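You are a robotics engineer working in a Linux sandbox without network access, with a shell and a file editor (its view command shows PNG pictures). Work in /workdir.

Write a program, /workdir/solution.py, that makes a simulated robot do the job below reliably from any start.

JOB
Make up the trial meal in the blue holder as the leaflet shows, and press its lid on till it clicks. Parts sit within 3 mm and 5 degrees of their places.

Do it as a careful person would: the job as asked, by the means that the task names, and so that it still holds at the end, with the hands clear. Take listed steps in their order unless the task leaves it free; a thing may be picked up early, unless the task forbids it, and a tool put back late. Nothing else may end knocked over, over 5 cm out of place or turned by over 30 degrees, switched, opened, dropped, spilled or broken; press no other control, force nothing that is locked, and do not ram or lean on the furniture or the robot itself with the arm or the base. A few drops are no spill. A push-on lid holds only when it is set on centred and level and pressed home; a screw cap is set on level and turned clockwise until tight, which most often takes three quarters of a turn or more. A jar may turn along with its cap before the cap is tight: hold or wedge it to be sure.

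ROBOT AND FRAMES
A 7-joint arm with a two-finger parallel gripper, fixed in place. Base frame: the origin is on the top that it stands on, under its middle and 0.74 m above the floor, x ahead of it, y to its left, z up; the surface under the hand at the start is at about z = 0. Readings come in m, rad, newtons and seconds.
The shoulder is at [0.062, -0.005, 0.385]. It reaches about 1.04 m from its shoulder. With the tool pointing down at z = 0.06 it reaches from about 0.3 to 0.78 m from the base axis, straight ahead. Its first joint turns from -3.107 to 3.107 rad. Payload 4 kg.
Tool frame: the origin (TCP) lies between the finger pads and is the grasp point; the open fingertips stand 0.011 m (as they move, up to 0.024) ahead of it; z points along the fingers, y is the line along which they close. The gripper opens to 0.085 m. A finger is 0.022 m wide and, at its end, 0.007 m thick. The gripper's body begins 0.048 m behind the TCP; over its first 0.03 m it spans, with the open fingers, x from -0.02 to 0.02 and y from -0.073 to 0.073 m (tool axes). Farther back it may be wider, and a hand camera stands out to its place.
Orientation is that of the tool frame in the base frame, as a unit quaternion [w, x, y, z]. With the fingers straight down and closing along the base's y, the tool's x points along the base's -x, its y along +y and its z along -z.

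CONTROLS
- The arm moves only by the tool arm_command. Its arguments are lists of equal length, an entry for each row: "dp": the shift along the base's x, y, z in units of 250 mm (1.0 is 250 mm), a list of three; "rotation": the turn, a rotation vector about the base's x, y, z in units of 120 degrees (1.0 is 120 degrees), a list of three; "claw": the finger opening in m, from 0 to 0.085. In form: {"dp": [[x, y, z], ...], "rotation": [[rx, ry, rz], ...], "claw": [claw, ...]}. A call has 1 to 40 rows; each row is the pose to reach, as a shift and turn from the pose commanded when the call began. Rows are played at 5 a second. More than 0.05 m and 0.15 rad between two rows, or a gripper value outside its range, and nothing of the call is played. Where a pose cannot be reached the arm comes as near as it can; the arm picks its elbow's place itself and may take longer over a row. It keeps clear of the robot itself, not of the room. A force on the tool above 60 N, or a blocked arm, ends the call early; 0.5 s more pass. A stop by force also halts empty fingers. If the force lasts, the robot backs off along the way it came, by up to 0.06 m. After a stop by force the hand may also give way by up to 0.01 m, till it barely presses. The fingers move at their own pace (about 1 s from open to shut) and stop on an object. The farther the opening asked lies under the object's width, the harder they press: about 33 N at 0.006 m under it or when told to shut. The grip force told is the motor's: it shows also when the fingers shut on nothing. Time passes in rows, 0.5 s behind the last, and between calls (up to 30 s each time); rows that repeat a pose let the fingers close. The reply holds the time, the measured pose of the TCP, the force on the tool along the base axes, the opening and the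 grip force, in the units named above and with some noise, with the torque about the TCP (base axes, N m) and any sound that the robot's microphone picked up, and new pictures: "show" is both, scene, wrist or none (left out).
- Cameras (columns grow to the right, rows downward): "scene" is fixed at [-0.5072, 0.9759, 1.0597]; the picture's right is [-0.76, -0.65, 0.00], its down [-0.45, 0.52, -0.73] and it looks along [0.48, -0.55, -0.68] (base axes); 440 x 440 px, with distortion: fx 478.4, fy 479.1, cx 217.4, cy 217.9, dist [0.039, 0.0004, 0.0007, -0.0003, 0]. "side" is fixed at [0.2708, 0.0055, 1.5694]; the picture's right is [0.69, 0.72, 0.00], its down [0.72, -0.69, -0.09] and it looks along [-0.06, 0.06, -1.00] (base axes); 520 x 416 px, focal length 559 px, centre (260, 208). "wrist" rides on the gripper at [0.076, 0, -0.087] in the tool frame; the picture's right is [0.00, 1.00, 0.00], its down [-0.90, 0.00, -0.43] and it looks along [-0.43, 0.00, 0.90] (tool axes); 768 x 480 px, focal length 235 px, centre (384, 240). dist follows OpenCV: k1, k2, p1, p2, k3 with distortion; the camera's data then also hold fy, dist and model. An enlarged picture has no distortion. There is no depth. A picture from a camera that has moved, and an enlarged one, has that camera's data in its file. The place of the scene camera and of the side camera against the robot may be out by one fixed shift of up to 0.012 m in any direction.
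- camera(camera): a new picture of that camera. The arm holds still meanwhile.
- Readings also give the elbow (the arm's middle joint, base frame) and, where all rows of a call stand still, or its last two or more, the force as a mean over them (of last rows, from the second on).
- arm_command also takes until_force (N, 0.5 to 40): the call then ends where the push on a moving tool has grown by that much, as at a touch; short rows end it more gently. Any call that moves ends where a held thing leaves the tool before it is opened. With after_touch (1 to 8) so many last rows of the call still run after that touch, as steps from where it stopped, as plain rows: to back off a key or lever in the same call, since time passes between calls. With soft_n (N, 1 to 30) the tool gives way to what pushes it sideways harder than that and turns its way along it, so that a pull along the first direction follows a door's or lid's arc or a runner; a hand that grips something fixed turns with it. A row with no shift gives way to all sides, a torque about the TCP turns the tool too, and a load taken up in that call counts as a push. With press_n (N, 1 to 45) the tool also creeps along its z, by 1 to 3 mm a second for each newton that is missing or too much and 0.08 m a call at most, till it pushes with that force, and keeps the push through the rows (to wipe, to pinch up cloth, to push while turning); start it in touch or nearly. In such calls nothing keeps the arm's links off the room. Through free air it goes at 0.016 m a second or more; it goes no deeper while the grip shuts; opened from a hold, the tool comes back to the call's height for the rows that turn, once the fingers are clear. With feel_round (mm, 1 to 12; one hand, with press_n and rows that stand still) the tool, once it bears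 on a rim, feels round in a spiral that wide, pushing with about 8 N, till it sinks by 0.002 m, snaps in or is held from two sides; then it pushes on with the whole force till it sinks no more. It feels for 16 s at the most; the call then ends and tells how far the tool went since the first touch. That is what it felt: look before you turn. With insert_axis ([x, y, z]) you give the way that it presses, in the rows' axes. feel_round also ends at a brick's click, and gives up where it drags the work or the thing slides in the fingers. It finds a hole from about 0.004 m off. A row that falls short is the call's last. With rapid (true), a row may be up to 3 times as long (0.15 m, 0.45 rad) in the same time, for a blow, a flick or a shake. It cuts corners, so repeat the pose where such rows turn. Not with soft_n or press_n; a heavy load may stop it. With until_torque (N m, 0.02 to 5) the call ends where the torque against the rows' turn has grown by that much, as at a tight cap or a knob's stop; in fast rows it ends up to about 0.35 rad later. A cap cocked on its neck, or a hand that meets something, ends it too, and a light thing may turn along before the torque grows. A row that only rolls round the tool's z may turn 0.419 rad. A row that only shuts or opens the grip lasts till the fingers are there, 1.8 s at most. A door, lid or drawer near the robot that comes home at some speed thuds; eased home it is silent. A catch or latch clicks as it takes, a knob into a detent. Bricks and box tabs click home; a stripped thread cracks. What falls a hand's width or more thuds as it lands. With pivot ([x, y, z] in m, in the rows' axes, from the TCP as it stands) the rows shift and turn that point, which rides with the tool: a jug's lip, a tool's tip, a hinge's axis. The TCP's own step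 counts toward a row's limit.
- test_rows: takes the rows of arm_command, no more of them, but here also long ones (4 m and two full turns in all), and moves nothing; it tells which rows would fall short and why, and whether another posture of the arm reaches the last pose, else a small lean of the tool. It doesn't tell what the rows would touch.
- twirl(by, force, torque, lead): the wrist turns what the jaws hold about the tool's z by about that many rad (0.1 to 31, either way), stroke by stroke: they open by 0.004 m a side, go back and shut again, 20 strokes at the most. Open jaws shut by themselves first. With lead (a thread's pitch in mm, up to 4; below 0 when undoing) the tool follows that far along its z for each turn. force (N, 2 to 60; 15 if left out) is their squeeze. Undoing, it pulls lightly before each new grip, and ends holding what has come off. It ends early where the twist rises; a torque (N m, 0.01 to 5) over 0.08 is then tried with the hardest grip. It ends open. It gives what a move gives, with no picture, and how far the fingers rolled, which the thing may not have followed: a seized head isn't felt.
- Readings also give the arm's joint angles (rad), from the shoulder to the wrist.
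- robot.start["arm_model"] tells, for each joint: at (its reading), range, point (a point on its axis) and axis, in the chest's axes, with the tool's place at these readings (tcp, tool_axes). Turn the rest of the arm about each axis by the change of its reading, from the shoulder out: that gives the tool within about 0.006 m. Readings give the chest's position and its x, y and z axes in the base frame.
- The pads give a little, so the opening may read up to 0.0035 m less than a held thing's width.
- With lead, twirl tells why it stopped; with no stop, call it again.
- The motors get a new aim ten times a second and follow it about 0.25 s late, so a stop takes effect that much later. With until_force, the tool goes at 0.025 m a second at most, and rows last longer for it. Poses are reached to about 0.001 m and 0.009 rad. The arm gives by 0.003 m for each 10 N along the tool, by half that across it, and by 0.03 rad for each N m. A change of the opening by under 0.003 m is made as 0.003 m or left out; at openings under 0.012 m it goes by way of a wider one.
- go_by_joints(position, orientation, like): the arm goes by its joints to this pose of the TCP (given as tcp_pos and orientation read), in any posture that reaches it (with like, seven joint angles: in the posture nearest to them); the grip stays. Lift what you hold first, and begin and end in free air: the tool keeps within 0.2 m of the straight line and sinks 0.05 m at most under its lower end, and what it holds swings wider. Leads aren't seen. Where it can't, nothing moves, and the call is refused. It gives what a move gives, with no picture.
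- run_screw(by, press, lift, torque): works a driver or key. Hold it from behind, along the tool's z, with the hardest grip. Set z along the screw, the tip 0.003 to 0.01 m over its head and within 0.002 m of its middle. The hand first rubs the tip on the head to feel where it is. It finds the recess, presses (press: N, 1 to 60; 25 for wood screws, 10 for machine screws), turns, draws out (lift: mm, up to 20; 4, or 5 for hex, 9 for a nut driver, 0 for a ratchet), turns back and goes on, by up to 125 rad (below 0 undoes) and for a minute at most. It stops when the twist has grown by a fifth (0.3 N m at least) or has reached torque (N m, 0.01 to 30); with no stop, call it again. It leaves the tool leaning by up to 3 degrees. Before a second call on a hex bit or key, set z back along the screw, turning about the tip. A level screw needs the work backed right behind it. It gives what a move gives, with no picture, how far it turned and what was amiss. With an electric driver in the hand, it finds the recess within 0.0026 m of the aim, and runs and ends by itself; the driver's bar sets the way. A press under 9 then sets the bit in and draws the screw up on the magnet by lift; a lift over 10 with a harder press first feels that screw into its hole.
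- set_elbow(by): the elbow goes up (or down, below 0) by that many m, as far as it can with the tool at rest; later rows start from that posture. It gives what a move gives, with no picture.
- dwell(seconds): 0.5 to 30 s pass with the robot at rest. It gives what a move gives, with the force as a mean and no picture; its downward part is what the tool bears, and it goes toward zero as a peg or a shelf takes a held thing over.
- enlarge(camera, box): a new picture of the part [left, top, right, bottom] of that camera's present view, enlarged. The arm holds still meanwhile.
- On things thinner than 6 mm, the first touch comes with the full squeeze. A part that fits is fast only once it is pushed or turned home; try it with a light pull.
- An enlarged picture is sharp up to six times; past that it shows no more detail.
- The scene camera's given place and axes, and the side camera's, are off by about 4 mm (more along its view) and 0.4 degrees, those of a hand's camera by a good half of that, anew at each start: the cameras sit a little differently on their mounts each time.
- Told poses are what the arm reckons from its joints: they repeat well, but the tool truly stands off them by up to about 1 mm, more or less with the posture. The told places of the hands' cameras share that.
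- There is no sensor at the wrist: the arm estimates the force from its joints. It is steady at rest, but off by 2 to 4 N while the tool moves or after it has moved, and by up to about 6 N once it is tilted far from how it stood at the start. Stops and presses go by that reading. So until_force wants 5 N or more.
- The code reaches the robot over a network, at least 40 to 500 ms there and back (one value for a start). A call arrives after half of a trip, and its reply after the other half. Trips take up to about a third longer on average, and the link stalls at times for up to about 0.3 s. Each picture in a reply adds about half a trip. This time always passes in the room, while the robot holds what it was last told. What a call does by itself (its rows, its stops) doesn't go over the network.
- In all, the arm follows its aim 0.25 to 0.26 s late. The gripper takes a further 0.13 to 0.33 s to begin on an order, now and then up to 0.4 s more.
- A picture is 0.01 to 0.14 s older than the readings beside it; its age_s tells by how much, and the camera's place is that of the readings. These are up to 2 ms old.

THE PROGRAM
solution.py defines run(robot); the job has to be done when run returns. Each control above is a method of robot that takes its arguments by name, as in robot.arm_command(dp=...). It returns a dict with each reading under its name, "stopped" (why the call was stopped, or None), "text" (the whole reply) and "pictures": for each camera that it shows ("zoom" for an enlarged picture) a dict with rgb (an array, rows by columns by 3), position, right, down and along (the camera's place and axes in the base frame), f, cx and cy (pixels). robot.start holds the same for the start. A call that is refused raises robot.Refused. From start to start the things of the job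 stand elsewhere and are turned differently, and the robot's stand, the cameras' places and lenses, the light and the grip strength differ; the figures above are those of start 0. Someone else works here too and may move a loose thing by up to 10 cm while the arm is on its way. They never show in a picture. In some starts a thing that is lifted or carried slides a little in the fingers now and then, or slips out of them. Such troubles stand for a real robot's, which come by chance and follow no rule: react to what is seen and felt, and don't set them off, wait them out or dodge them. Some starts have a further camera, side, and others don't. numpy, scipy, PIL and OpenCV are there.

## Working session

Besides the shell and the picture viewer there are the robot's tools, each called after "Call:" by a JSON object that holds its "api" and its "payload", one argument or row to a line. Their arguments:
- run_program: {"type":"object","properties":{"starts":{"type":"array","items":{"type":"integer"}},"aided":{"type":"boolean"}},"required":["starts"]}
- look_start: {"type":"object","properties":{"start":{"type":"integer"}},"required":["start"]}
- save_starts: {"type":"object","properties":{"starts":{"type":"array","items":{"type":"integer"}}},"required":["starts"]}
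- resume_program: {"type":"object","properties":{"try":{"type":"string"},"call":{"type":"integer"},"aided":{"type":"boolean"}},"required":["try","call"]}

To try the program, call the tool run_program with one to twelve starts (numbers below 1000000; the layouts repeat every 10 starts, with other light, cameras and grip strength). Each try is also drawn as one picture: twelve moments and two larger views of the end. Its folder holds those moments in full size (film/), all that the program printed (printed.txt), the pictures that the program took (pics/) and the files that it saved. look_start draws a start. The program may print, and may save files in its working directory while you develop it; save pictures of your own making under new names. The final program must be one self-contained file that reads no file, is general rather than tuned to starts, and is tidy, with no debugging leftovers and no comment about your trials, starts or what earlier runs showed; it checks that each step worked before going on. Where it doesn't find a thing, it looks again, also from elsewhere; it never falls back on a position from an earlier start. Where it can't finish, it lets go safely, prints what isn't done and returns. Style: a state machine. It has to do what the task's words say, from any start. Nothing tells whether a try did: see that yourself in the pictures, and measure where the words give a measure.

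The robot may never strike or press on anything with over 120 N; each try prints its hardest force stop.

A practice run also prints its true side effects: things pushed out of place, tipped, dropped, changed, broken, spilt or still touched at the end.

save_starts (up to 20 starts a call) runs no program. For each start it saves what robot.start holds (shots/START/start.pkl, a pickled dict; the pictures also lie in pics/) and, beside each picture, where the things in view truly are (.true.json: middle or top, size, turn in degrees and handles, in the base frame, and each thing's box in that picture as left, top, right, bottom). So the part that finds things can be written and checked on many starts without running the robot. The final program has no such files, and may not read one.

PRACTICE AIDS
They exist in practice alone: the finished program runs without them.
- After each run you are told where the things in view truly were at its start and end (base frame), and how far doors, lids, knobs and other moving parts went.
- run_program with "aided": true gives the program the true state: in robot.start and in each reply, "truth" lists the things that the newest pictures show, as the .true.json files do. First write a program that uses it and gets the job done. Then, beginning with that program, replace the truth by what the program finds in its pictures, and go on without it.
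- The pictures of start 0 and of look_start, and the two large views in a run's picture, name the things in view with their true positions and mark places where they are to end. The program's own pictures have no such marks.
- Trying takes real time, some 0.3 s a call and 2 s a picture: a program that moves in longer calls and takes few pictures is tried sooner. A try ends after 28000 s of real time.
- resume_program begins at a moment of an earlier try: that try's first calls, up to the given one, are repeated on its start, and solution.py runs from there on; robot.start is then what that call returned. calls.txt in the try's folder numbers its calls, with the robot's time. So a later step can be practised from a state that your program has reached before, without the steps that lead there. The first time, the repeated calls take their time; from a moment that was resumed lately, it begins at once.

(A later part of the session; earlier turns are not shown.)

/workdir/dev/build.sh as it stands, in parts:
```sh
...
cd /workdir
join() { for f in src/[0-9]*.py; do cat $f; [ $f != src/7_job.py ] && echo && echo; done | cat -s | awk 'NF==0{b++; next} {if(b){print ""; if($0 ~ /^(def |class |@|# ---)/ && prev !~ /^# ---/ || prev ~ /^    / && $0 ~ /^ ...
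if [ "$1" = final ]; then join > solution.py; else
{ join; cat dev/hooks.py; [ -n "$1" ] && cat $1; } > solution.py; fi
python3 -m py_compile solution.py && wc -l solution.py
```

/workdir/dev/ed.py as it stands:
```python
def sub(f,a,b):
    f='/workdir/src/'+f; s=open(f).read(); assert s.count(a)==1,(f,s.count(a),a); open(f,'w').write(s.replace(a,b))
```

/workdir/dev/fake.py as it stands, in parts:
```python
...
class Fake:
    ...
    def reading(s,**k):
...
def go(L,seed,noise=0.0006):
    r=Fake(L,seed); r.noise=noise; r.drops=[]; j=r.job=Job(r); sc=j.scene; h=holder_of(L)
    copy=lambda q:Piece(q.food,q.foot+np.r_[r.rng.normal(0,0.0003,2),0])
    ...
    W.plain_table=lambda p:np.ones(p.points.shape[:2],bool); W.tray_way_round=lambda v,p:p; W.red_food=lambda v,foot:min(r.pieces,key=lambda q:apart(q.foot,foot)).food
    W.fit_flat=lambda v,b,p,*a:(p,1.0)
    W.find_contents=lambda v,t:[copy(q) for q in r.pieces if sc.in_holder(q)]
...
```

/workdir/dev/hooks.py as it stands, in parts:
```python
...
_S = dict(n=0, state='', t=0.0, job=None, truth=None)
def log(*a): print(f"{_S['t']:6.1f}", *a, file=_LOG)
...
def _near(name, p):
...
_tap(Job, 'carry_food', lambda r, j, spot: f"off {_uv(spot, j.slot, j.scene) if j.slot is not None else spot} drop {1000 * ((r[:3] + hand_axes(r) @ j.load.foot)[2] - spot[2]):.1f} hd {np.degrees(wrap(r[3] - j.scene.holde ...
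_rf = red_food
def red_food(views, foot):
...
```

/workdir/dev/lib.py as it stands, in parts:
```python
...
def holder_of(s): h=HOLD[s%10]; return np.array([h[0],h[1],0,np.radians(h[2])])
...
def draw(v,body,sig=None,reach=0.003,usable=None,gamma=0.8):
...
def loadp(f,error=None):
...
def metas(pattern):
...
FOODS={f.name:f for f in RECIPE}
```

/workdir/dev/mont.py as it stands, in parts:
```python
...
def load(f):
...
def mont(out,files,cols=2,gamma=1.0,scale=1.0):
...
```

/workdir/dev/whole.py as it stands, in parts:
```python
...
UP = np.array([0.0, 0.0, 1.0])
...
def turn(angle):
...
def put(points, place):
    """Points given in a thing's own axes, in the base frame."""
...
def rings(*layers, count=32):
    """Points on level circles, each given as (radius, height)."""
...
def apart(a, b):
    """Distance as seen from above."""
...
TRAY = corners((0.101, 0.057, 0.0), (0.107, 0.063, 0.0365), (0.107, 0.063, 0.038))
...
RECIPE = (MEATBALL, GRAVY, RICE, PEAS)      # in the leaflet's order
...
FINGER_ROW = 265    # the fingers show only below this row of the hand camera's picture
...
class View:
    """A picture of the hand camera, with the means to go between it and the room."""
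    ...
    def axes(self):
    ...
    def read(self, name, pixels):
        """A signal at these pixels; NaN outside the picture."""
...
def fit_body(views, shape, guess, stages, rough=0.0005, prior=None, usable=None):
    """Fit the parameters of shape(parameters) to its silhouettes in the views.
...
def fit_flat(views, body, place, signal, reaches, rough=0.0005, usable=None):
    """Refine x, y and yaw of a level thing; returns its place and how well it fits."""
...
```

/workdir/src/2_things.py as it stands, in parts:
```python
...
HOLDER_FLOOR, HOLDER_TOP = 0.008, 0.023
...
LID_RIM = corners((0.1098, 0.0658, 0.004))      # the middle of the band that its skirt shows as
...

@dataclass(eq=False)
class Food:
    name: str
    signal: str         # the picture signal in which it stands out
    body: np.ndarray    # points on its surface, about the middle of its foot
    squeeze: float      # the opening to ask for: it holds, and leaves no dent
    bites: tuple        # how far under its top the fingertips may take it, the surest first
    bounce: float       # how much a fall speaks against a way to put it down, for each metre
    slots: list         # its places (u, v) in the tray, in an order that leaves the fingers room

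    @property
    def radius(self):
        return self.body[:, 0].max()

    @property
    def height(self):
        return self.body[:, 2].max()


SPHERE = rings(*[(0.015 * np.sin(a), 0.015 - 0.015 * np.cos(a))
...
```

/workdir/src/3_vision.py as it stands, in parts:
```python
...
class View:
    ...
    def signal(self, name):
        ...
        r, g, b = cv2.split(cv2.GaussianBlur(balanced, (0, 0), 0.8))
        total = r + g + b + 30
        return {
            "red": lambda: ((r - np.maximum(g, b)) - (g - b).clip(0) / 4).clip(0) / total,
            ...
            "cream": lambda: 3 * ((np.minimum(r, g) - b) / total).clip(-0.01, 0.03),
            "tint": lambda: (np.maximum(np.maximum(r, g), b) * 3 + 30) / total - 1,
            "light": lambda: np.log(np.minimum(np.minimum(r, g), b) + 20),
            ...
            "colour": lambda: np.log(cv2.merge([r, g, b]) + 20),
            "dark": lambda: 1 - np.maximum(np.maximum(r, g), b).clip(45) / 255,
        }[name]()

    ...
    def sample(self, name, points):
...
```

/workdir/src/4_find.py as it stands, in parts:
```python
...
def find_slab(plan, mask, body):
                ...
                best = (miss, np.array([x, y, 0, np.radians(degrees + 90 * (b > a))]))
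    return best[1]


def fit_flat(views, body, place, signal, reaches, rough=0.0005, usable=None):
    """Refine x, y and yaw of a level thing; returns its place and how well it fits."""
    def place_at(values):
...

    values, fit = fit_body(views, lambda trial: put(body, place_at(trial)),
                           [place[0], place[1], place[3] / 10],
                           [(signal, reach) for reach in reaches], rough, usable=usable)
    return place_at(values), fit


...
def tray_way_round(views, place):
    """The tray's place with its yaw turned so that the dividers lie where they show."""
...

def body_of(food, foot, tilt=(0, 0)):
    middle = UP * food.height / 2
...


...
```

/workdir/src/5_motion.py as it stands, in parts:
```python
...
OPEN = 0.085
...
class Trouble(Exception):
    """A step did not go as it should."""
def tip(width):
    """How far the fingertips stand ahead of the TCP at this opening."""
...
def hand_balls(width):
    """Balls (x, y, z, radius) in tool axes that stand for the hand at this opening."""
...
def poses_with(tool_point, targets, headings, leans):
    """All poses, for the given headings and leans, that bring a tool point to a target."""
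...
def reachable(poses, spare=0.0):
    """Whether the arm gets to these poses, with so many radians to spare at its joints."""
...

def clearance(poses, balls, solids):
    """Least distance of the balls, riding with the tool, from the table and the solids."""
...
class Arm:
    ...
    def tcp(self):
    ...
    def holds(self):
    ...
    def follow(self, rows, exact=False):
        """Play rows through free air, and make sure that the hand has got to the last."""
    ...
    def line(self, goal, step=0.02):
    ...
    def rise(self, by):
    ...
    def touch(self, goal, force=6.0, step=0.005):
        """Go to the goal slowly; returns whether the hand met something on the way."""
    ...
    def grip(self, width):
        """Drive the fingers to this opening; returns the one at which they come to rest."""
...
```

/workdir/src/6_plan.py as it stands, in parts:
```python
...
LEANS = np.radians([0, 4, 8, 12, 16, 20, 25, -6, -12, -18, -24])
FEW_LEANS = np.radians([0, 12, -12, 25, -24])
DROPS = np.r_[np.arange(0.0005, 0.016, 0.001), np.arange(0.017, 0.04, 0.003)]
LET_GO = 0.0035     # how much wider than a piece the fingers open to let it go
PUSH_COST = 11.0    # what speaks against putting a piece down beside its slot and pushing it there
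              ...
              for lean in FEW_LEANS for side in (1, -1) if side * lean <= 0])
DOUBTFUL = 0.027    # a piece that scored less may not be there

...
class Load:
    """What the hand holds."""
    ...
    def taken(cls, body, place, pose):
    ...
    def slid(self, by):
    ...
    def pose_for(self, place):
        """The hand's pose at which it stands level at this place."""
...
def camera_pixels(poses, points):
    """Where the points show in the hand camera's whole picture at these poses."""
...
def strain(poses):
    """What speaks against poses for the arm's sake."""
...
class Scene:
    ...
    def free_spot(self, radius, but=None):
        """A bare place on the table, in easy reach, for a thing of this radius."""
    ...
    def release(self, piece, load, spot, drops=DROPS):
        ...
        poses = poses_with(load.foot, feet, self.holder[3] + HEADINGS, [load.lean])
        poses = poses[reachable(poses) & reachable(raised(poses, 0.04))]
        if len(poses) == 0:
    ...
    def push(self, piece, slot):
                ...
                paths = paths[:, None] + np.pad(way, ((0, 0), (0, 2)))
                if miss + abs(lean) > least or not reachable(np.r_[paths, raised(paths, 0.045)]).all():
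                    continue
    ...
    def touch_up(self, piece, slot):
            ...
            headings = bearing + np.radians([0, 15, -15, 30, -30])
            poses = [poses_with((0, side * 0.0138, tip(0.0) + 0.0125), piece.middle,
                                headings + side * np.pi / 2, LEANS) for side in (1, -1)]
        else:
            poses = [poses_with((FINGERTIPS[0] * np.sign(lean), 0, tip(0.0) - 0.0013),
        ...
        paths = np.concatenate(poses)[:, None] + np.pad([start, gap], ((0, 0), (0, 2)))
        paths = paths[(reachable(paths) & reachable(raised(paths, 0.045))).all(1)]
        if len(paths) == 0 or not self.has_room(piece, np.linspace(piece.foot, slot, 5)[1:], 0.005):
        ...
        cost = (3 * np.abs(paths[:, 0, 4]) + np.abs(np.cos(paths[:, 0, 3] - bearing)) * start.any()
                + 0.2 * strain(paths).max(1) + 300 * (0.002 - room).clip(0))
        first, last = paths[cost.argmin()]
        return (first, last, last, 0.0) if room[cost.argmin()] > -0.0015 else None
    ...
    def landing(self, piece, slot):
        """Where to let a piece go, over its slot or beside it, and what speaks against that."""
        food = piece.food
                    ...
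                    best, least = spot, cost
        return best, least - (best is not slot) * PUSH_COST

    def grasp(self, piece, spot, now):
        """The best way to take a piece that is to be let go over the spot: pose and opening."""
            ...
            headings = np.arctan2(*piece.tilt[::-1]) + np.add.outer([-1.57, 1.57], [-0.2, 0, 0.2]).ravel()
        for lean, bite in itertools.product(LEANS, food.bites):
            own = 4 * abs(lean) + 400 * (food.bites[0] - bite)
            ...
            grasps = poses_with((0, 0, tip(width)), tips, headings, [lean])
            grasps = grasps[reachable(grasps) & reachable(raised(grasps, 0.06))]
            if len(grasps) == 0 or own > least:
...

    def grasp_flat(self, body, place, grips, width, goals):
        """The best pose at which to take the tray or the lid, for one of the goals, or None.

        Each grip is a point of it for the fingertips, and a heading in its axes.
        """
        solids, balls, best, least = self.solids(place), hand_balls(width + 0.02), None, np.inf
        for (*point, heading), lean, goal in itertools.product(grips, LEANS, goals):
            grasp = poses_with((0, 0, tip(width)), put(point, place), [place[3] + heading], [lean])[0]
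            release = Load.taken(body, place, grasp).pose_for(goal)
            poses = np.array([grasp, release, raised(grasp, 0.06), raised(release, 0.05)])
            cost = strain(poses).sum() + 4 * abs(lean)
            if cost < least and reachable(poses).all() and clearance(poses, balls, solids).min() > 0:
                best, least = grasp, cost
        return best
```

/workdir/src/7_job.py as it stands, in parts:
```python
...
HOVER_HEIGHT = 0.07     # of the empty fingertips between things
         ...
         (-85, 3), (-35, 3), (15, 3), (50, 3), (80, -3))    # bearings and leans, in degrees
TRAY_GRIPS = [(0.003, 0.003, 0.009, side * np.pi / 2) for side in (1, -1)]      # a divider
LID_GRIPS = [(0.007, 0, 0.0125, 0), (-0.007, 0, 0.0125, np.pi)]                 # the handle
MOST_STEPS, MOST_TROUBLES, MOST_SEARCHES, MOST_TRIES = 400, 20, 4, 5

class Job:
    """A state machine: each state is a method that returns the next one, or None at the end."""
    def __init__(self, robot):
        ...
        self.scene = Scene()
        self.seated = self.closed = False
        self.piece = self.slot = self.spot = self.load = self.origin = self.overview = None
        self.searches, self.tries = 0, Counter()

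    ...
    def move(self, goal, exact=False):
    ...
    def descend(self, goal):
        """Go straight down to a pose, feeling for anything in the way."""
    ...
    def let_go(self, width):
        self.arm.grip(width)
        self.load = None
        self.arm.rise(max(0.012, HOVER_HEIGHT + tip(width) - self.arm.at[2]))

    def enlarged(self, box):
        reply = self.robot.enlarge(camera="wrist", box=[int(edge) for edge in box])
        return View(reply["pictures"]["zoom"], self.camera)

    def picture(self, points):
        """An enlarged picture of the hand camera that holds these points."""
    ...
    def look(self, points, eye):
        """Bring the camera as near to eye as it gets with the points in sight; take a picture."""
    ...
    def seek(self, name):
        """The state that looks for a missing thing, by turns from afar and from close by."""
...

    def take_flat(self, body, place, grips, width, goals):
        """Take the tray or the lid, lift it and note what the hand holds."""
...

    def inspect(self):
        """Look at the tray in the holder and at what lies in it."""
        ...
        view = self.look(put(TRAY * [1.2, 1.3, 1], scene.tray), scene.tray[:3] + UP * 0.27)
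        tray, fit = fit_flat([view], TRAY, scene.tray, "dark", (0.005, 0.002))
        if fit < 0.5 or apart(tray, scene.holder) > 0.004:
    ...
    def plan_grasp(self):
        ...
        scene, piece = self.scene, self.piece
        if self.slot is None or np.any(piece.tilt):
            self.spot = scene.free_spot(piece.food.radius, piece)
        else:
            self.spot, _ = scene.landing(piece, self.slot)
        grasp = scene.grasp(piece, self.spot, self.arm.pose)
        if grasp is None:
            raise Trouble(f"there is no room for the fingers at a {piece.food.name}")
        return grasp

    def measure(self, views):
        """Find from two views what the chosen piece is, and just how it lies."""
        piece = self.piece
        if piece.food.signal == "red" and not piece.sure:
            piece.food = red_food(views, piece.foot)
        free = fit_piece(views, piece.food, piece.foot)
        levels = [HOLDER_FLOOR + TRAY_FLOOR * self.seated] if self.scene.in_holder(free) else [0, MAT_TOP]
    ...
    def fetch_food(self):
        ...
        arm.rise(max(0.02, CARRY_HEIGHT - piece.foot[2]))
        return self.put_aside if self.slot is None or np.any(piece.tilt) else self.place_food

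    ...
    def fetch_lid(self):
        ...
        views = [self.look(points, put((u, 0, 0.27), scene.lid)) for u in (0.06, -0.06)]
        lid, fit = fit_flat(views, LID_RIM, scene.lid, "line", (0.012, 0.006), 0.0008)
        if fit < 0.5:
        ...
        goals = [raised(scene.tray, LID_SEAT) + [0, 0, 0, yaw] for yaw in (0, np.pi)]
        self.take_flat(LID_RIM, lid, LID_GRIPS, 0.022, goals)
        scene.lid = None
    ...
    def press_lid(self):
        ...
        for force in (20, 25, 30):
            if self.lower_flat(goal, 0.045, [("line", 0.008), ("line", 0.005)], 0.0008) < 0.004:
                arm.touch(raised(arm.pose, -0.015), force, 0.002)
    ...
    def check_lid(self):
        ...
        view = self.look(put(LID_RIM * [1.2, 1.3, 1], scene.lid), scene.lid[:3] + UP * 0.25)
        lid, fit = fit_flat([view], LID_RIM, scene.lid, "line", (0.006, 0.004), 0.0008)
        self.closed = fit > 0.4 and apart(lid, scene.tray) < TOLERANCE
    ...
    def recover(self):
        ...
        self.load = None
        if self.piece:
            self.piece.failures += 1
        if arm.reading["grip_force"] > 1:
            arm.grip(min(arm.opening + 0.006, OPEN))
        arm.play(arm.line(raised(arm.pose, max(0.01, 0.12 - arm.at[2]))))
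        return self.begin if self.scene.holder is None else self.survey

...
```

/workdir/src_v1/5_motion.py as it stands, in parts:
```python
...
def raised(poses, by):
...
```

View /workdir/v/b15.png

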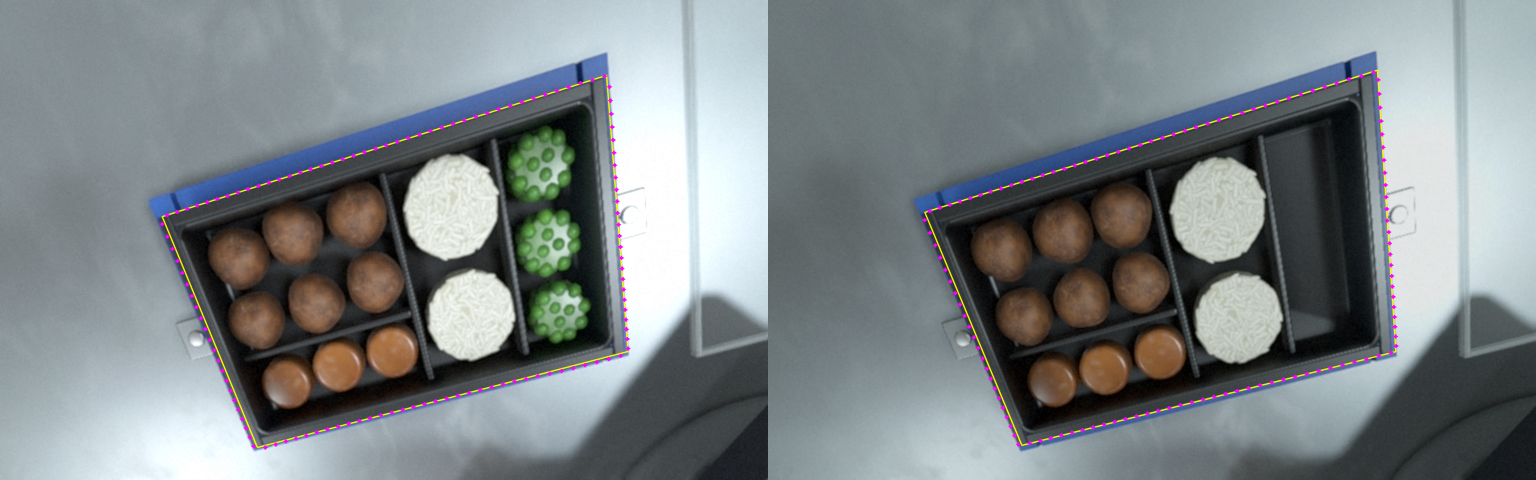

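```bash
cd /workdir/dev; cat > b16.py <<'E'
from lib import *
import whole as W
A=np.load('b12.npy'); seen={}
for a in A: seen[(int(a[0]),round(a[11]/30),round(a[12]/20),round(a[13]/20))]=None
for a in A: seen.setdefault((int(a[0]),round(a[11]/30),round(a[12]/20),round(a[13]/20),0),[]).append(a)
cases=[]
for k,v in seen.items():
    if v is None: continue
    v=np.array(v); f=glob.glob(f'/workdir/runs/0*_start{k[0]}/p{int(v[-1,1]):04d}_inspect.pkl')[0]; cases.append((loadp(f),v[:,5:7].mean(0),holder_of(k[0]),len(v)))
old=W.View.signal
def test(name,fn):
    def sig(self,n):
        if n!='X': return old(self,n)
        w=self.camera.white; r,g,b=cv2.split(cv2.GaussianBlur(np.minimum(self.rgb/w,250/w.max()),(0,0),0.8)); return fn(r,g,b)
    W.View.signal=sig; E=[]
    for d,pe,h,n in cases:
        tray,fit=fit_flat([d['view']],TRAY,d['tray'],'X',(0.005,0.002)); tt=np.array(next(t for t in d['truth'] if 'tray' in t['name'])['centre'])
        E.append(np.r_[((tray[:3]-tt)@turn(h[3]))[:2]*1000-pe,fit])
    E=np.array(E); print(name,'mean',E.mean(0),'std',E.std(0),'max',np.abs(E[:,:2]).max(0),'minfit',E[:,2].min())
mx=lambda r,g,b:np.maximum(np.maximum(r,g),b)
test('old',lambda r,g,b:1-mx(r,g,b).clip(45)/255)
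for k in (1,2,4):
    for hi in (255,150,120):
        test(f'k{k} hi{hi}',lambda r,g,b:1-(mx(r,g,b)+k*(b-r-8).clip(0)).clip(45,hi)/255)
E
python3 b16.py
```

```text
old mean [ 0.774 -0.162  0.912] std [0.962 0.4   0.072] max [3.008 0.89 ] minfit 0.775
k1 hi255 mean [ 0.242 -0.139  0.992] std [0.445 0.398 0.015] max [1.07  0.888] minfit 0.9333333333333333
k1 hi150 mean [ 0.338 -0.161  0.869] std [0.429 0.472 0.058] max [1.165 1.092] minfit 0.75
k1 hi120 mean [ 0.526 -0.254  0.742] std [0.425 0.538 0.117] max [1.309 1.268] minfit 0.5333333333333333
k2 hi255 mean [ 0.23  -0.127  0.995] std [0.436 0.41  0.01 ] max [0.963 0.917] minfit 0.9583333333333334
k2 hi150 mean [ 0.476 -0.224  0.758] std [0.466 0.555 0.148] max [1.346 1.279] minfit 0.5166666666666667
k2 hi120 mean [ 0.685 -0.316  0.653] std [0.444 0.615 0.135] max [1.551 1.399] minfit 0.49166666666666664
k4 hi255 mean [ 0.179 -0.182  0.939] std [0.463 0.506 0.109] max [1.143 1.186] minfit 0.5833333333333334
k4 hi150 mean [ 0.663 -0.275  0.657] std [0.501 0.669 0.145] max [1.629 1.44 ] minfit 0.475
k4 hi120 mean [ 0.842 -0.367  0.591] std [0.458 0.694 0.095] max [1.774 1.517] minfit 0.4666666666666667
```

```bash
cd /workdir/dev; python3 - <<'E'
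from ed import sub
sub('3_vision.py','''"dark": lambda: 1 - np.maximum(np.maximum(r, g), b).clip(45) / 255,''','''"dark": lambda: 1 - (most + 2 * (b - r - 8).clip(0)).clip(45, 255) / 255,''')
sub('3_vision.py','''        total = r + g + b + 30
''','''        total, most = r + g + b + 30, np.maximum(np.maximum(r, g), b)
''')
sub('3_vision.py','(np.maximum(np.maximum(r, g), b) * 3 + 30)','(3 * most + 30)')
E
cat > b17.py <<'E'
from lib import *
from collections import defaultdict
E=defaultdict(list)
for r in sorted(glob.glob('/workdir/runs/01[56]_start*')+glob.glob('/workdir/runs/021_start*')):
    for m in metas(r+'/p*_fetch_food.pkl'):
        if m['pose'][2]>0.105 or m['width']>0.07: continue
        fd=FOODS[m['food']]; T=[t for t in m['truth'] if any(x.name in t['name'] and x.signal==fd.signal for x in RECIPE)]
        v=loadp(m['file'])['view']; mid=m['foot']+UP*fd.height*0.7
        there=bool(T) and min(apart(t['centre'],mid) for t in T)<0.008
        ins=v.sample(fd.signal,rings((0.35*fd.radius,0),(0.7*fd.radius,0),count=16)+mid); out=v.sample(fd.signal,rings((fd.radius+0.011,0),count=16)+mid)
        E[fd.signal,there].append((np.nanpercentile(ins,70),np.nanpercentile(out,30)))
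for k,e in sorted(E.items()):
    e=np.array(e); print(k,len(e),'in',np.nanpercentile(e[:,0],[0,3,50,100]),'out',np.nanpercentile(e[:,1],[50,90,100]))
E
python3 b17.py 2>&1 | grep -v Warn
```

```text
('grain', np.True_) 58 in [0.128 0.128 0.128 0.128] out [0.    0.021 0.076]
('green', np.True_) 41 in [0.106 0.107 0.155 0.19 ] out [0. 0. 0.]
('red', np.False_) 7 in [0.    0.    0.    0.052] out [0.    0.034 0.035]
('red', np.True_) 213 in [0.081 0.12  0.142 0.216] out [0.    0.034 0.047]
```

```bash
cd /workdir/dev; python3 - <<'E'
from ed import sub
# ---- things
sub('2_things.py','''@dataclass(eq=False)
class Food:''','''@dataclass(eq=False)
class Flat:
    """The tray or the lid, as the camera sees it and the fingers take it."""
    name: str
    body: np.ndarray
    signal: str         # the picture signal in which its edges show
    rough: float        # how unevenly they do
    width: float        # of the part that the fingers shut on
    grips: list         # points of that part for the fingertips, each with a heading


FLAT_TRAY = Flat("tray", TRAY, "dark", 0.0005, 0.004,       # taken by a divider
                 [(0.003, 0.003, 0.009, side * np.pi / 2) for side in (1, -1)])
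FLAT_LID = Flat("lid", LID_RIM, "line", 0.0008, 0.022,      # taken by its handle
                [(0.007, 0, 0.0125, 0), (-0.007, 0, 0.0125, np.pi)])


@dataclass(eq=False)
class Food:''')
# ---- find
sub('4_find.py','def fit_flat(views, body, place, signal, reaches, rough=0.0005, usable=None):','def fit_flat(views, flat, place, reaches, usable=None):')
sub('4_find.py','''    values, fit = fit_body(views, lambda trial: put(body, place_at(trial)),
                           [place[0], place[1], place[3] / 10],
                           [(signal, reach) for reach in reaches], rough, usable=usable)''','''    values, fit = fit_body(views, lambda trial: put(flat.body, place_at(trial)),
                           [place[0], place[1], place[3] / 10],
                           [(flat.signal, reach) for reach in reaches], flat.rough, usable=usable)''')
sub('4_find.py','''def body_of(food''','''def shows(view, piece):
    """Whether the colour or the grain of a piece shows where it should lie."""
    food = piece.food
    points = rings((0.35 * food.radius, 0), (0.7 * food.radius, 0), count=16)
    values = view.sample(food.signal, points + piece.foot + UP * 0.7 * food.height)
    return (values > 0.06).mean() > 0.3


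def body_of(food''')
# ---- motion
sub('5_motion.py','''def clearance(poses''','''def liftable(poses, by):
    """Whether the arm gets to these poses, and straight up from them by so much."""
    return reachable(poses, 0.015) & reachable(raised(poses, by), 0.015)


def clearance(poses''')
# ---- plan
sub('6_plan.py','''FEW_LEANS = np.radians([0, 12, -12, 25, -24])
''','''FEW_LEANS = np.radians([0, 12, -12, 25, -24])
STEEP_LEANS = np.radians([32, -32, 40, -40, 48, -48])       # for what is out of reach otherwise
''')
sub('6_plan.py','poses = poses[reachable(poses) & reachable(raised(poses, 0.04))]','poses = poses[liftable(poses, 0.04)]')
sub('6_plan.py','not reachable(np.r_[paths, raised(paths, 0.045)]).all():','not liftable(paths, 0.045).all():')
sub('6_plan.py','paths = paths[(reachable(paths) & reachable(raised(paths, 0.045))).all(1)]','paths = paths[liftable(paths, 0.045).all(1)]')
sub('6_plan.py','grasps = grasps[reachable(grasps) & reachable(raised(grasps, 0.06))]','grasps = grasps[liftable(grasps, 0.06)]')
sub('6_plan.py','def grasp(self, piece, spot, now):','def grasp(self, piece, spot, now, leans):')
sub('6_plan.py','for lean, bite in itertools.product(LEANS, food.bites):','for lean, bite in itertools.product(leans, food.bites):')
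sub('6_plan.py','''            poses = [poses_with((0, side * 0.0138, tip(0.0) + 0.0125), piece.middle,
                                headings + side * np.pi / 2, LEANS) for side in (1, -1)]
''','''            poses = [poses_with((0, side * beside, tip(0.0) + above), piece.middle,
                                headings + side * np.pi / 2, LEANS)
                     for side in (1, -1) for beside, above in BALL_TOUCHES]
''')
sub('6_plan.py','''                + 0.2 * strain(paths).max(1) + 300 * (0.002 - room).clip(0))
''','''                + 0.2 * strain(paths).max(1) + 100 * paths[:, 0, 2] * start.any()
                + 300 * (0.002 - room).clip(0))
''')
sub('6_plan.py','''DOUBTFUL = 0.027''','''# How far beside and above a ball's middle the shut fingertips are when they touch it.
BALL_TOUCHES = ((0.0196, 0.007), (0.0174, 0.010), (0.0154, 0.0115), (0.0135, 0.0122))
DOUBTFUL = 0.027''')
sub('6_plan.py','''    def grasp_flat(self, body, place, grips, width, goals):
        """The best pose at which to take the tray or the lid, for one of the goals, or None.

        Each grip is a point of it for the fingertips, and a heading in its axes.
        """
        solids, balls, best, least = self.solids(place), hand_balls(width + 0.02), None, np.inf
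        for (*point, heading), lean, goal in itertools.product(grips, LEANS, goals):
            grasp = poses_with((0, 0, tip(width)), put(point, place), [place[3] + heading], [lean])[0]
            release = Load.taken(body, place, grasp).pose_for(goal)
            poses = np.array([grasp, release, raised(grasp, 0.06), raised(release, 0.05)])
            cost = strain(poses).sum() + 4 * abs(lean)
            if cost < least and reachable(poses).all() and clearance(poses, balls, solids).min() > 0:
                best, least = grasp, cost
        return best''','''    def grasp_flat(self, flat, place, goals):
        """The best pose at which to take the tray or the lid, for one of the goals, or None."""
        solids, balls = self.solids(place), hand_balls(flat.width + 0.02)
        best, least = None, np.inf
        for (*point, heading), lean, goal in itertools.product(flat.grips, LEANS, goals):
            grasp = poses_with((0, 0, tip(flat.width)), put(point, place),
                               [place[3] + heading], [lean])[0]
            poses = np.array([grasp, Load.taken(flat.body, place, grasp).pose_for(goal)])
            cost = 2 * strain(poses).sum() + 4 * abs(lean)
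            if cost < least and liftable(poses, 0.06).all() \\
                    and clearance(np.r_[poses, raised(poses, 0.055)], balls, solids).min() > 0:
                best, least = grasp, cost
        return best''')
# ---- job
sub('7_job.py','''TRAY_GRIPS = [(0.003, 0.003, 0.009, side * np.pi / 2) for side in (1, -1)]      # a divider
LID_GRIPS = [(0.007, 0, 0.0125, 0), (-0.007, 0, 0.0125, np.pi)]                 # the handle
''','')
s=open('/workdir/src/7_job.py').read()
a=s.index('    def take_flat('); b=s.index('    def inspect(')
s=s[:a]+'''    def above_row(self, row):
        """A test of which points show above this row of the whole picture, clear of the hand."""
        return lambda view, points: camera_pixels(self.arm.pose, points)[:, 1] < row

    def take_flat(self, flat, place, goals):
        """Take the tray or the lid, and note what the hand holds."""
        arm = self.arm
        grasp = self.scene.grasp_flat(flat, place, goals)
        if grasp is None:
            raise Trouble(f"there is no room for the fingers at the {flat.name}")
        arm.grip(flat.width + 0.024)
        self.move(raised(grasp, HOVER_HEIGHT - 0.012), exact=True)
        view = self.picture(put(flat.body * 1.15, place))
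        seen, fit = fit_flat([view], flat, place, (0.008, 0.005), self.above_row(FINGER_ROW))
        if fit < 0.5 or apart(seen, place) > 0.004:
            raise Trouble(f"the {flat.name} is not where it was")
        self.descend(grasp)
        if abs(arm.grip(0.0) - flat.width) > 0.003:
            raise Trouble(f"the fingers did not shut on the {flat.name}")
        self.load, self.origin, self.searches = Load.taken(flat.body, place, arm.measured), place, 0

    def lower_flat(self, flat, goal):
        """Lower the tray or the lid onto its goal; returns by how much it stopped above it."""
        arm = self.arm
        self.move(raised(self.load.pose_for(goal), 0.042), exact=True)
        view = self.picture(arm.at + self.load.points() * 1.1 @ arm.axes.T)
        slide = self.slide(view, [(flat.signal, 0.008), (flat.signal, 0.005)],
                           self.above_row(FINGER_ROW + 60), flat.rough)
        if abs(slide) > 0.0015:
            self.load = self.load.slid(slide)
            self.move(raised(self.load.pose_for(goal), 0.042), exact=True)
        home = self.load.pose_for(goal)
        arm.follow(arm.line(raised(home, 0.022)), exact=True)
        arm.touch(raised(home, -0.005))
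        return arm.tcp[2] - home[2]

    def fetch_tray(self):
        scene = self.scene
        if scene.tray is None:
            return self.seek("tray")
        view = self.look(put(TRAY * [1.2, 1.3, 1], scene.tray), scene.tray[:3] + UP * 0.27)
        tray, fit = fit_flat([view], FLAT_TRAY, scene.tray, (0.015, 0.006, 0.002))
        if fit < 0.7:
            return self.seek("tray")
        scene.tray = tray_way_round([view], tray)
        self.take_flat(FLAT_TRAY, scene.tray, [raised(scene.holder, HOLDER_FLOOR)])
        scene.tray = None
        self.arm.rise(0.05)
        return self.seat_tray

    def seat_tray(self):
        goal = raised(self.scene.holder, HOLDER_FLOOR)
        for _ in range(3):
            if self.lower_flat(FLAT_TRAY, goal) < 0.009:
                self.let_go(0.02)
                self.scene.tray, self.seated = goal, True
                return self.inspect
            self.arm.rise(0.03)
        raise Trouble("the tray does not go into the holder")

'''+s[b:]
open('/workdir/src/7_job.py','w').write(s)
sub('7_job.py','fit_flat([view], TRAY, scene.tray, "dark", (0.005, 0.002))','fit_flat([view], FLAT_TRAY, scene.tray, (0.005, 0.002))')
sub('7_job.py','fit_flat(views, LID_RIM, scene.lid, "line", (0.012, 0.006), 0.0008)','fit_flat(views, FLAT_LID, scene.lid, (0.012, 0.006))')
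sub('7_job.py','self.take_flat(LID_RIM, lid, LID_GRIPS, 0.022, goals)','self.take_flat(FLAT_LID, lid, goals)')
sub('7_job.py','self.lower_flat(goal, 0.045, [("line", 0.008), ("line", 0.005)], 0.0008)','self.lower_flat(FLAT_LID, goal)')
sub('7_job.py','fit_flat([view], LID_RIM, scene.lid, "line", (0.006, 0.004), 0.0008)','fit_flat([view], FLAT_LID, scene.lid, (0.006, 0.004))')
sub('7_job.py','''        if self.slot is None or np.any(piece.tilt):
            self.spot = scene.free_spot(piece.food.radius, piece)
        else:
            self.spot, _ = scene.landing(piece, self.slot)
        grasp = scene.grasp(piece, self.spot, self.arm.pose)
        if grasp is None:
            raise Trouble(f"there is no room for the fingers at a {piece.food.name}")
        return grasp
''','''        for leans in (LEANS, STEEP_LEANS):
            self.direct = self.slot is not None and not np.any(piece.tilt) and leans is LEANS
            self.spot = (scene.landing(piece, self.slot) if self.direct
                         else scene.free_spot(piece.food.radius, piece))
            grasp = scene.grasp(piece, self.spot, self.arm.pose, leans)
            if grasp is not None:
                return grasp
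        raise Trouble(f"there is no room for the fingers at a {piece.food.name}")
''')
sub('6_plan.py','''        """Where to let a piece go, over its slot or beside it, and what speaks against that."""''','''        """Where to let a piece go: over its slot, or beside it if it can be pushed from there."""''')
sub('6_plan.py','''        return best, least - (best is not slot) * PUSH_COST''','''        return best''')
sub('7_job.py','return self.put_aside if self.slot is None or np.any(piece.tilt) else self.place_food','return self.place_food if self.direct else self.put_aside')
sub('7_job.py','self.seated = self.closed = False\n','self.seated = self.closed = False\n        self.direct = True      # whether the chosen piece goes to the tray without being set down\n')
sub('7_job.py','''        piece = self.piece
        if piece.food.signal == "red" and not piece.sure:''','''        piece = self.piece
        if not shows(views[-1], piece):
            raise Trouble(f"a {piece.food.name} is not where it was")
        if piece.food.signal == "red" and not piece.sure:''')
sub('7_job.py','''        self.load = None
        if self.piece:
            self.piece.failures += 1
        if arm.reading["grip_force"] > 1:
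            arm.grip(min(arm.opening + 0.006, OPEN))
''','''        if self.piece:
            self.piece.failures += 1
        if self.load is not None or arm.holds:
            arm.grip(min(arm.opening + 0.009, OPEN))
        self.load = None
''')
s=open('hooks.py').read()
s=s.replace("_rf = red_food","_ff = fit_flat\ndef fit_flat(views, flat, place, *a):\n    r = _ff(views, flat, place, *a)\n    if _S['state'] != 'inspect': log('   fit', flat.name, np.round((r[0] - place)[:2] * 1000, 1), round(float(r[1]), 2), _near(flat.name, r[0]))\n    return r\n_rf = red_food")
open('hooks.py','w').write(s)
s=open('fake.py').read()
s=s.replace("W.fit_flat=lambda v,b,p,*a:(p,1.0)","W.fit_flat=lambda v,b,p,*a:(p,1.0); W.shows=lambda v,p:True")
open('fake.py','w').write(s)
E
cat > b18.py <<'E'
from lib import *
# slide of the tray in the fingers with the new stages
for r in sorted(glob.glob('/workdir/runs/01[56]_start*')+glob.glob('/workdir/runs/021_start*')):
    for f in glob.glob(r+'/p*_seat_tray.pkl'):
        d=loadp(f); v=d['view']; j=Job.__new__(Job); j.load=Load(TRAY,*d['load']); us=lambda view,p:camera_pixels(d['pose'],p)[:,1]<FINGER_ROW+60
        print(r[-2:],round(1000*j.slide(v,[('dark',0.008),('colour',0.003)],us),1),round(1000*j.slide(v,[('dark',0.008),('dark',0.005)],us),1),end=' | ')
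E
python3 b18.py; echo; time python3 fake.py 0 3 6
```

```text
Traceback (most recent call last):
  File "/workdir/dev/b18.py", line 5, in <module>
    d=loadp(f); v=d['view']; j=Job.__new__(Job); j.load=Load(TRAY,*d['load']); us=lambda view,p:camera_pixels(d['pose'],p)[:,1]<FINGER_ROW+60
                                                        ~~~~^^^^^^^^^^^^^^^^^
TypeError: Load.__init__() takes from 3 to 5 positional arguments but 6 were given
Traceback (most recent call last):
  File "/workdir/dev/fake.py", line 74, in <module>
    for L in sys.argv[1:]: go(int(L),0)
                           ~~^^^^^^^^^^
  File "/workdir/dev/fake.py", line 69, in go
    try: state=state()
               ~~~~~^^
  File "/workdir/dev/whole.py", line 1499, in seat_tray
    if self.lower_flat(FLAT_TRAY, goal) < 0.009:
       ~~~~~~~~~~~~~~~^^^^^^^^^^^^^^^^^
  File "/workdir/dev/whole.py", line 1472, in lower_flat
    slide = self.slide(view, [(flat.signal, 0.008), (flat.signal, 0.005)],
  File "/workdir/dev/fake.py", line 50, in <lambda>
    j.enlarged=lambda box:None; j.slide=lambda v,st,n,*a:np.zeros(n)
                                                         ~~~~~~~~^^^
TypeError: expected a sequence of integers or a single integer, got '<function Job.above_row.<locals>.<lambda> at 0x7ff7431682c0>'

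real	0m1.143s
user	0m1.275s
sys	0m0.056s
```

```bash
cd /workdir/dev; sed -i 's/j.slide=lambda v,st,n,\*a:np.zeros(n)/j.slide=lambda *a:0.0/' fake.py; sed -i "s/runs\/01\[56\]_start/runs\/016_start/" b18.py; python3 b18.py; echo; time python3 fake.py 0 3 6
```

```text
40 1.0 -0.6 | 41 -1.3 -1.2 | 42 -0.5 -0.5 | 43 0.2 0.3 | 44 -0.6 -1.5 | 45 0.6 0.6 | 46 0.0 3.0 | 47 -0.3 -0.3 | 49 0.8 0.8 | 50 0.2 -1.5 | 51 0.1 0.3 | Traceback (most recent call last):
  File "/workdir/dev/fake.py", line 74, in <module>
    for L in sys.argv[1:]: go(int(L),0)
                           ~~^^^^^^^^^^
  File "/workdir/dev/fake.py", line 69, in go
    try: state=state()
               ~~~~~^^
  File "/workdir/dev/whole.py", line 1570, in fetch_food
    self.measure([first, self.picture(around(piece.middle, food.radius + 0.012))])
    ~~~~~~~~~~~~^^^^^^^^^^^^^^^^^^^^^^^^^^^^^^^^^^^^^^^^^^^^^^^^^^^^^^^^^^^^^^^^^^
  File "/workdir/dev/whole.py", line 1547, in measure
    askew = free if piece.food is MEATBALL else fit_tilted(views, piece.food, free.foot)
                                                ~~~~~~~~~~^^^^^^^^^^^^^^^^^^^^^^^^^^^^^^
  File "/workdir/dev/whole.py", line 698, in fit_tilted
    values, fit = fit_body(views, lambda free: body_of(food, free[:3], free[3:] * 50),
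                  ~~~~~~~~^^^^^^^^^^^^^^^^^^^^^^^^^^^^^^^^^^^^^^^^^^^^^^^^^^^^^^^^^^^^
                           np.r_[foot, tilt], stages_for(food),
                           ^^^^^^^^^^^^^^^^^^^^^^^^^^^^^^^^^^^^
                           prior=lambda free: (free[3:] - tilt) / 0.004)
                           ^^^^^^^^^^^^^^^^^^^^^^^^^^^^^^^^^^^^^^^^^^^^^
  File "/workdir/dev/whole.py", line 350, in fit_body
    outlines = [Outline(view, shape(values), signal, reach, usable) for view in views]
                ~~~~~~~^^^^^^^^^^^^^^^^^^^^^^^^^^^^^^^^^^^^^^^^^^^^
  File "/workdir/dev/whole.py", line 293, in __init__
    self.scale = view.focal / ((body.mean(0) - view.eye) @ view.axes[2])
                 ^^^^^^^^^^
AttributeError: 'NoneType' object has no attribute 'focal'

real	0m19.023s
user	0m19.104s
sys	0m0.112s
```

```bash
cd /workdir/dev; sed -i 's/W.shows=lambda v,p:True/W.shows=lambda v,p:True; W.fit_tilted=lambda v,f,foot:Piece(f,foot,0.0)/' fake.py; cat > b18.py <<'E'
from lib import *
ims=[]
for r in sorted(glob.glob('/workdir/runs/016_start*')+glob.glob('/workdir/runs/021_start*')):
    for f in glob.glob(r+'/p*_seat_tray.pkl'):
        d=loadp(f); v=d['view']; j=Job.__new__(Job); j.load=Load(TRAY,*d['load']); us=lambda view,p:camera_pixels(d['pose'],p)[:,1]<FINGER_ROW+60
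        t=next(t for t in d['truth'] if 'tray' in t['name']); c=v.tcp+v.tool_axes@j.load.foot+UP*0.019
        res=[round(1000*j.slide(v,st,us),1) for st in ([('dark',0.008),('colour',0.003)],[('dark',0.008),('dark',0.005)],[('dark',0.008),('dark',0.003)])]
        print(r[-2:],'true',((t['centre']-c)@v.tool_axes*1000).round(1),t['tilt'],res)
        if r[-2:] in('46','50'): ims.append(draw(v,v.tcp+j.load.points()@v.tool_axes.T,'dark',0.005,us))
mont('/workdir/v/b18.png',ims,2,1,1)
E
python3 b18.py; time python3 fake.py 0 3 6
```

```text
40 true [ 1.1 -0.3  0.5] 0 [np.float64(1.0), np.float64(-0.6), np.float64(-0.7)]
41 true [1.3 0.6 0.8] 1 [np.float64(-1.3), np.float64(-1.2), np.float64(-1.2)]
42 true [-0.6  0.4 -0.1] 0 [np.float64(-0.5), np.float64(-0.5), np.float64(-0.5)]
43 true [-0.  -0.6 -0.1] 0 [np.float64(0.2), np.float64(0.3), np.float64(0.3)]
44 true [-0.3  0.   0.5] 0 [np.float64(-0.6), np.float64(-1.5), np.float64(-1.4)]
45 true [-0.1  0.8 -0.5] 0 [np.float64(0.6), np.float64(0.6), np.float64(0.6)]
46 true [ 0.3 -0.1  6.1] 2 [np.float64(0.0), np.float64(3.0), np.float64(3.0)]
47 true [ 0.2 -0.9 -0.1] 0 [np.float64(-0.3), np.float64(-0.3), np.float64(-0.3)]
49 true [ 1.   0.2 -0.1] 0 [np.float64(0.8), np.float64(0.8), np.float64(0.9)]
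50 true [-0.8  0.5  0.4] 0 [np.float64(0.2), np.float64(-1.5), np.float64(-1.5)]
51 true [-0.4  0.2 -0.2] 0 [np.float64(0.1), np.float64(0.3), np.float64(0.3)]
The meal is made up and its lid is on.
0 14 rows 2211 calls 279 nudges 8 aside 0 m3/0 m3/0 m3/0 m1/0 m3/0 m13/0 g1/0 g7/0 g9/0 r5/16 r3/4 p1/16 p1/16 p13/16 36s
The meal is made up and its lid is on.
3 14 rows 2647 calls 378 nudges 17 aside 1 p0/0 m4/-6 m3/4 m3/0 m1/0 m3/0 m13/0 g1/8 g7/0 g9/0 r4/12 r3/8 p1/16 p1/16 p13/16 33s
The meal is made up and its lid is on.
6 14 rows 2299 calls 316 nudges 12 aside 0 m8/-24 m3/0 m3/0 m1/0 m3/0 m13/0 g1/0 g7/0 g9/0 r7/25 r2/0 p1/8 p1/4 p11/4 32s
real	1m41.891s
user	1m41.936s
sys	0m0.128s
```

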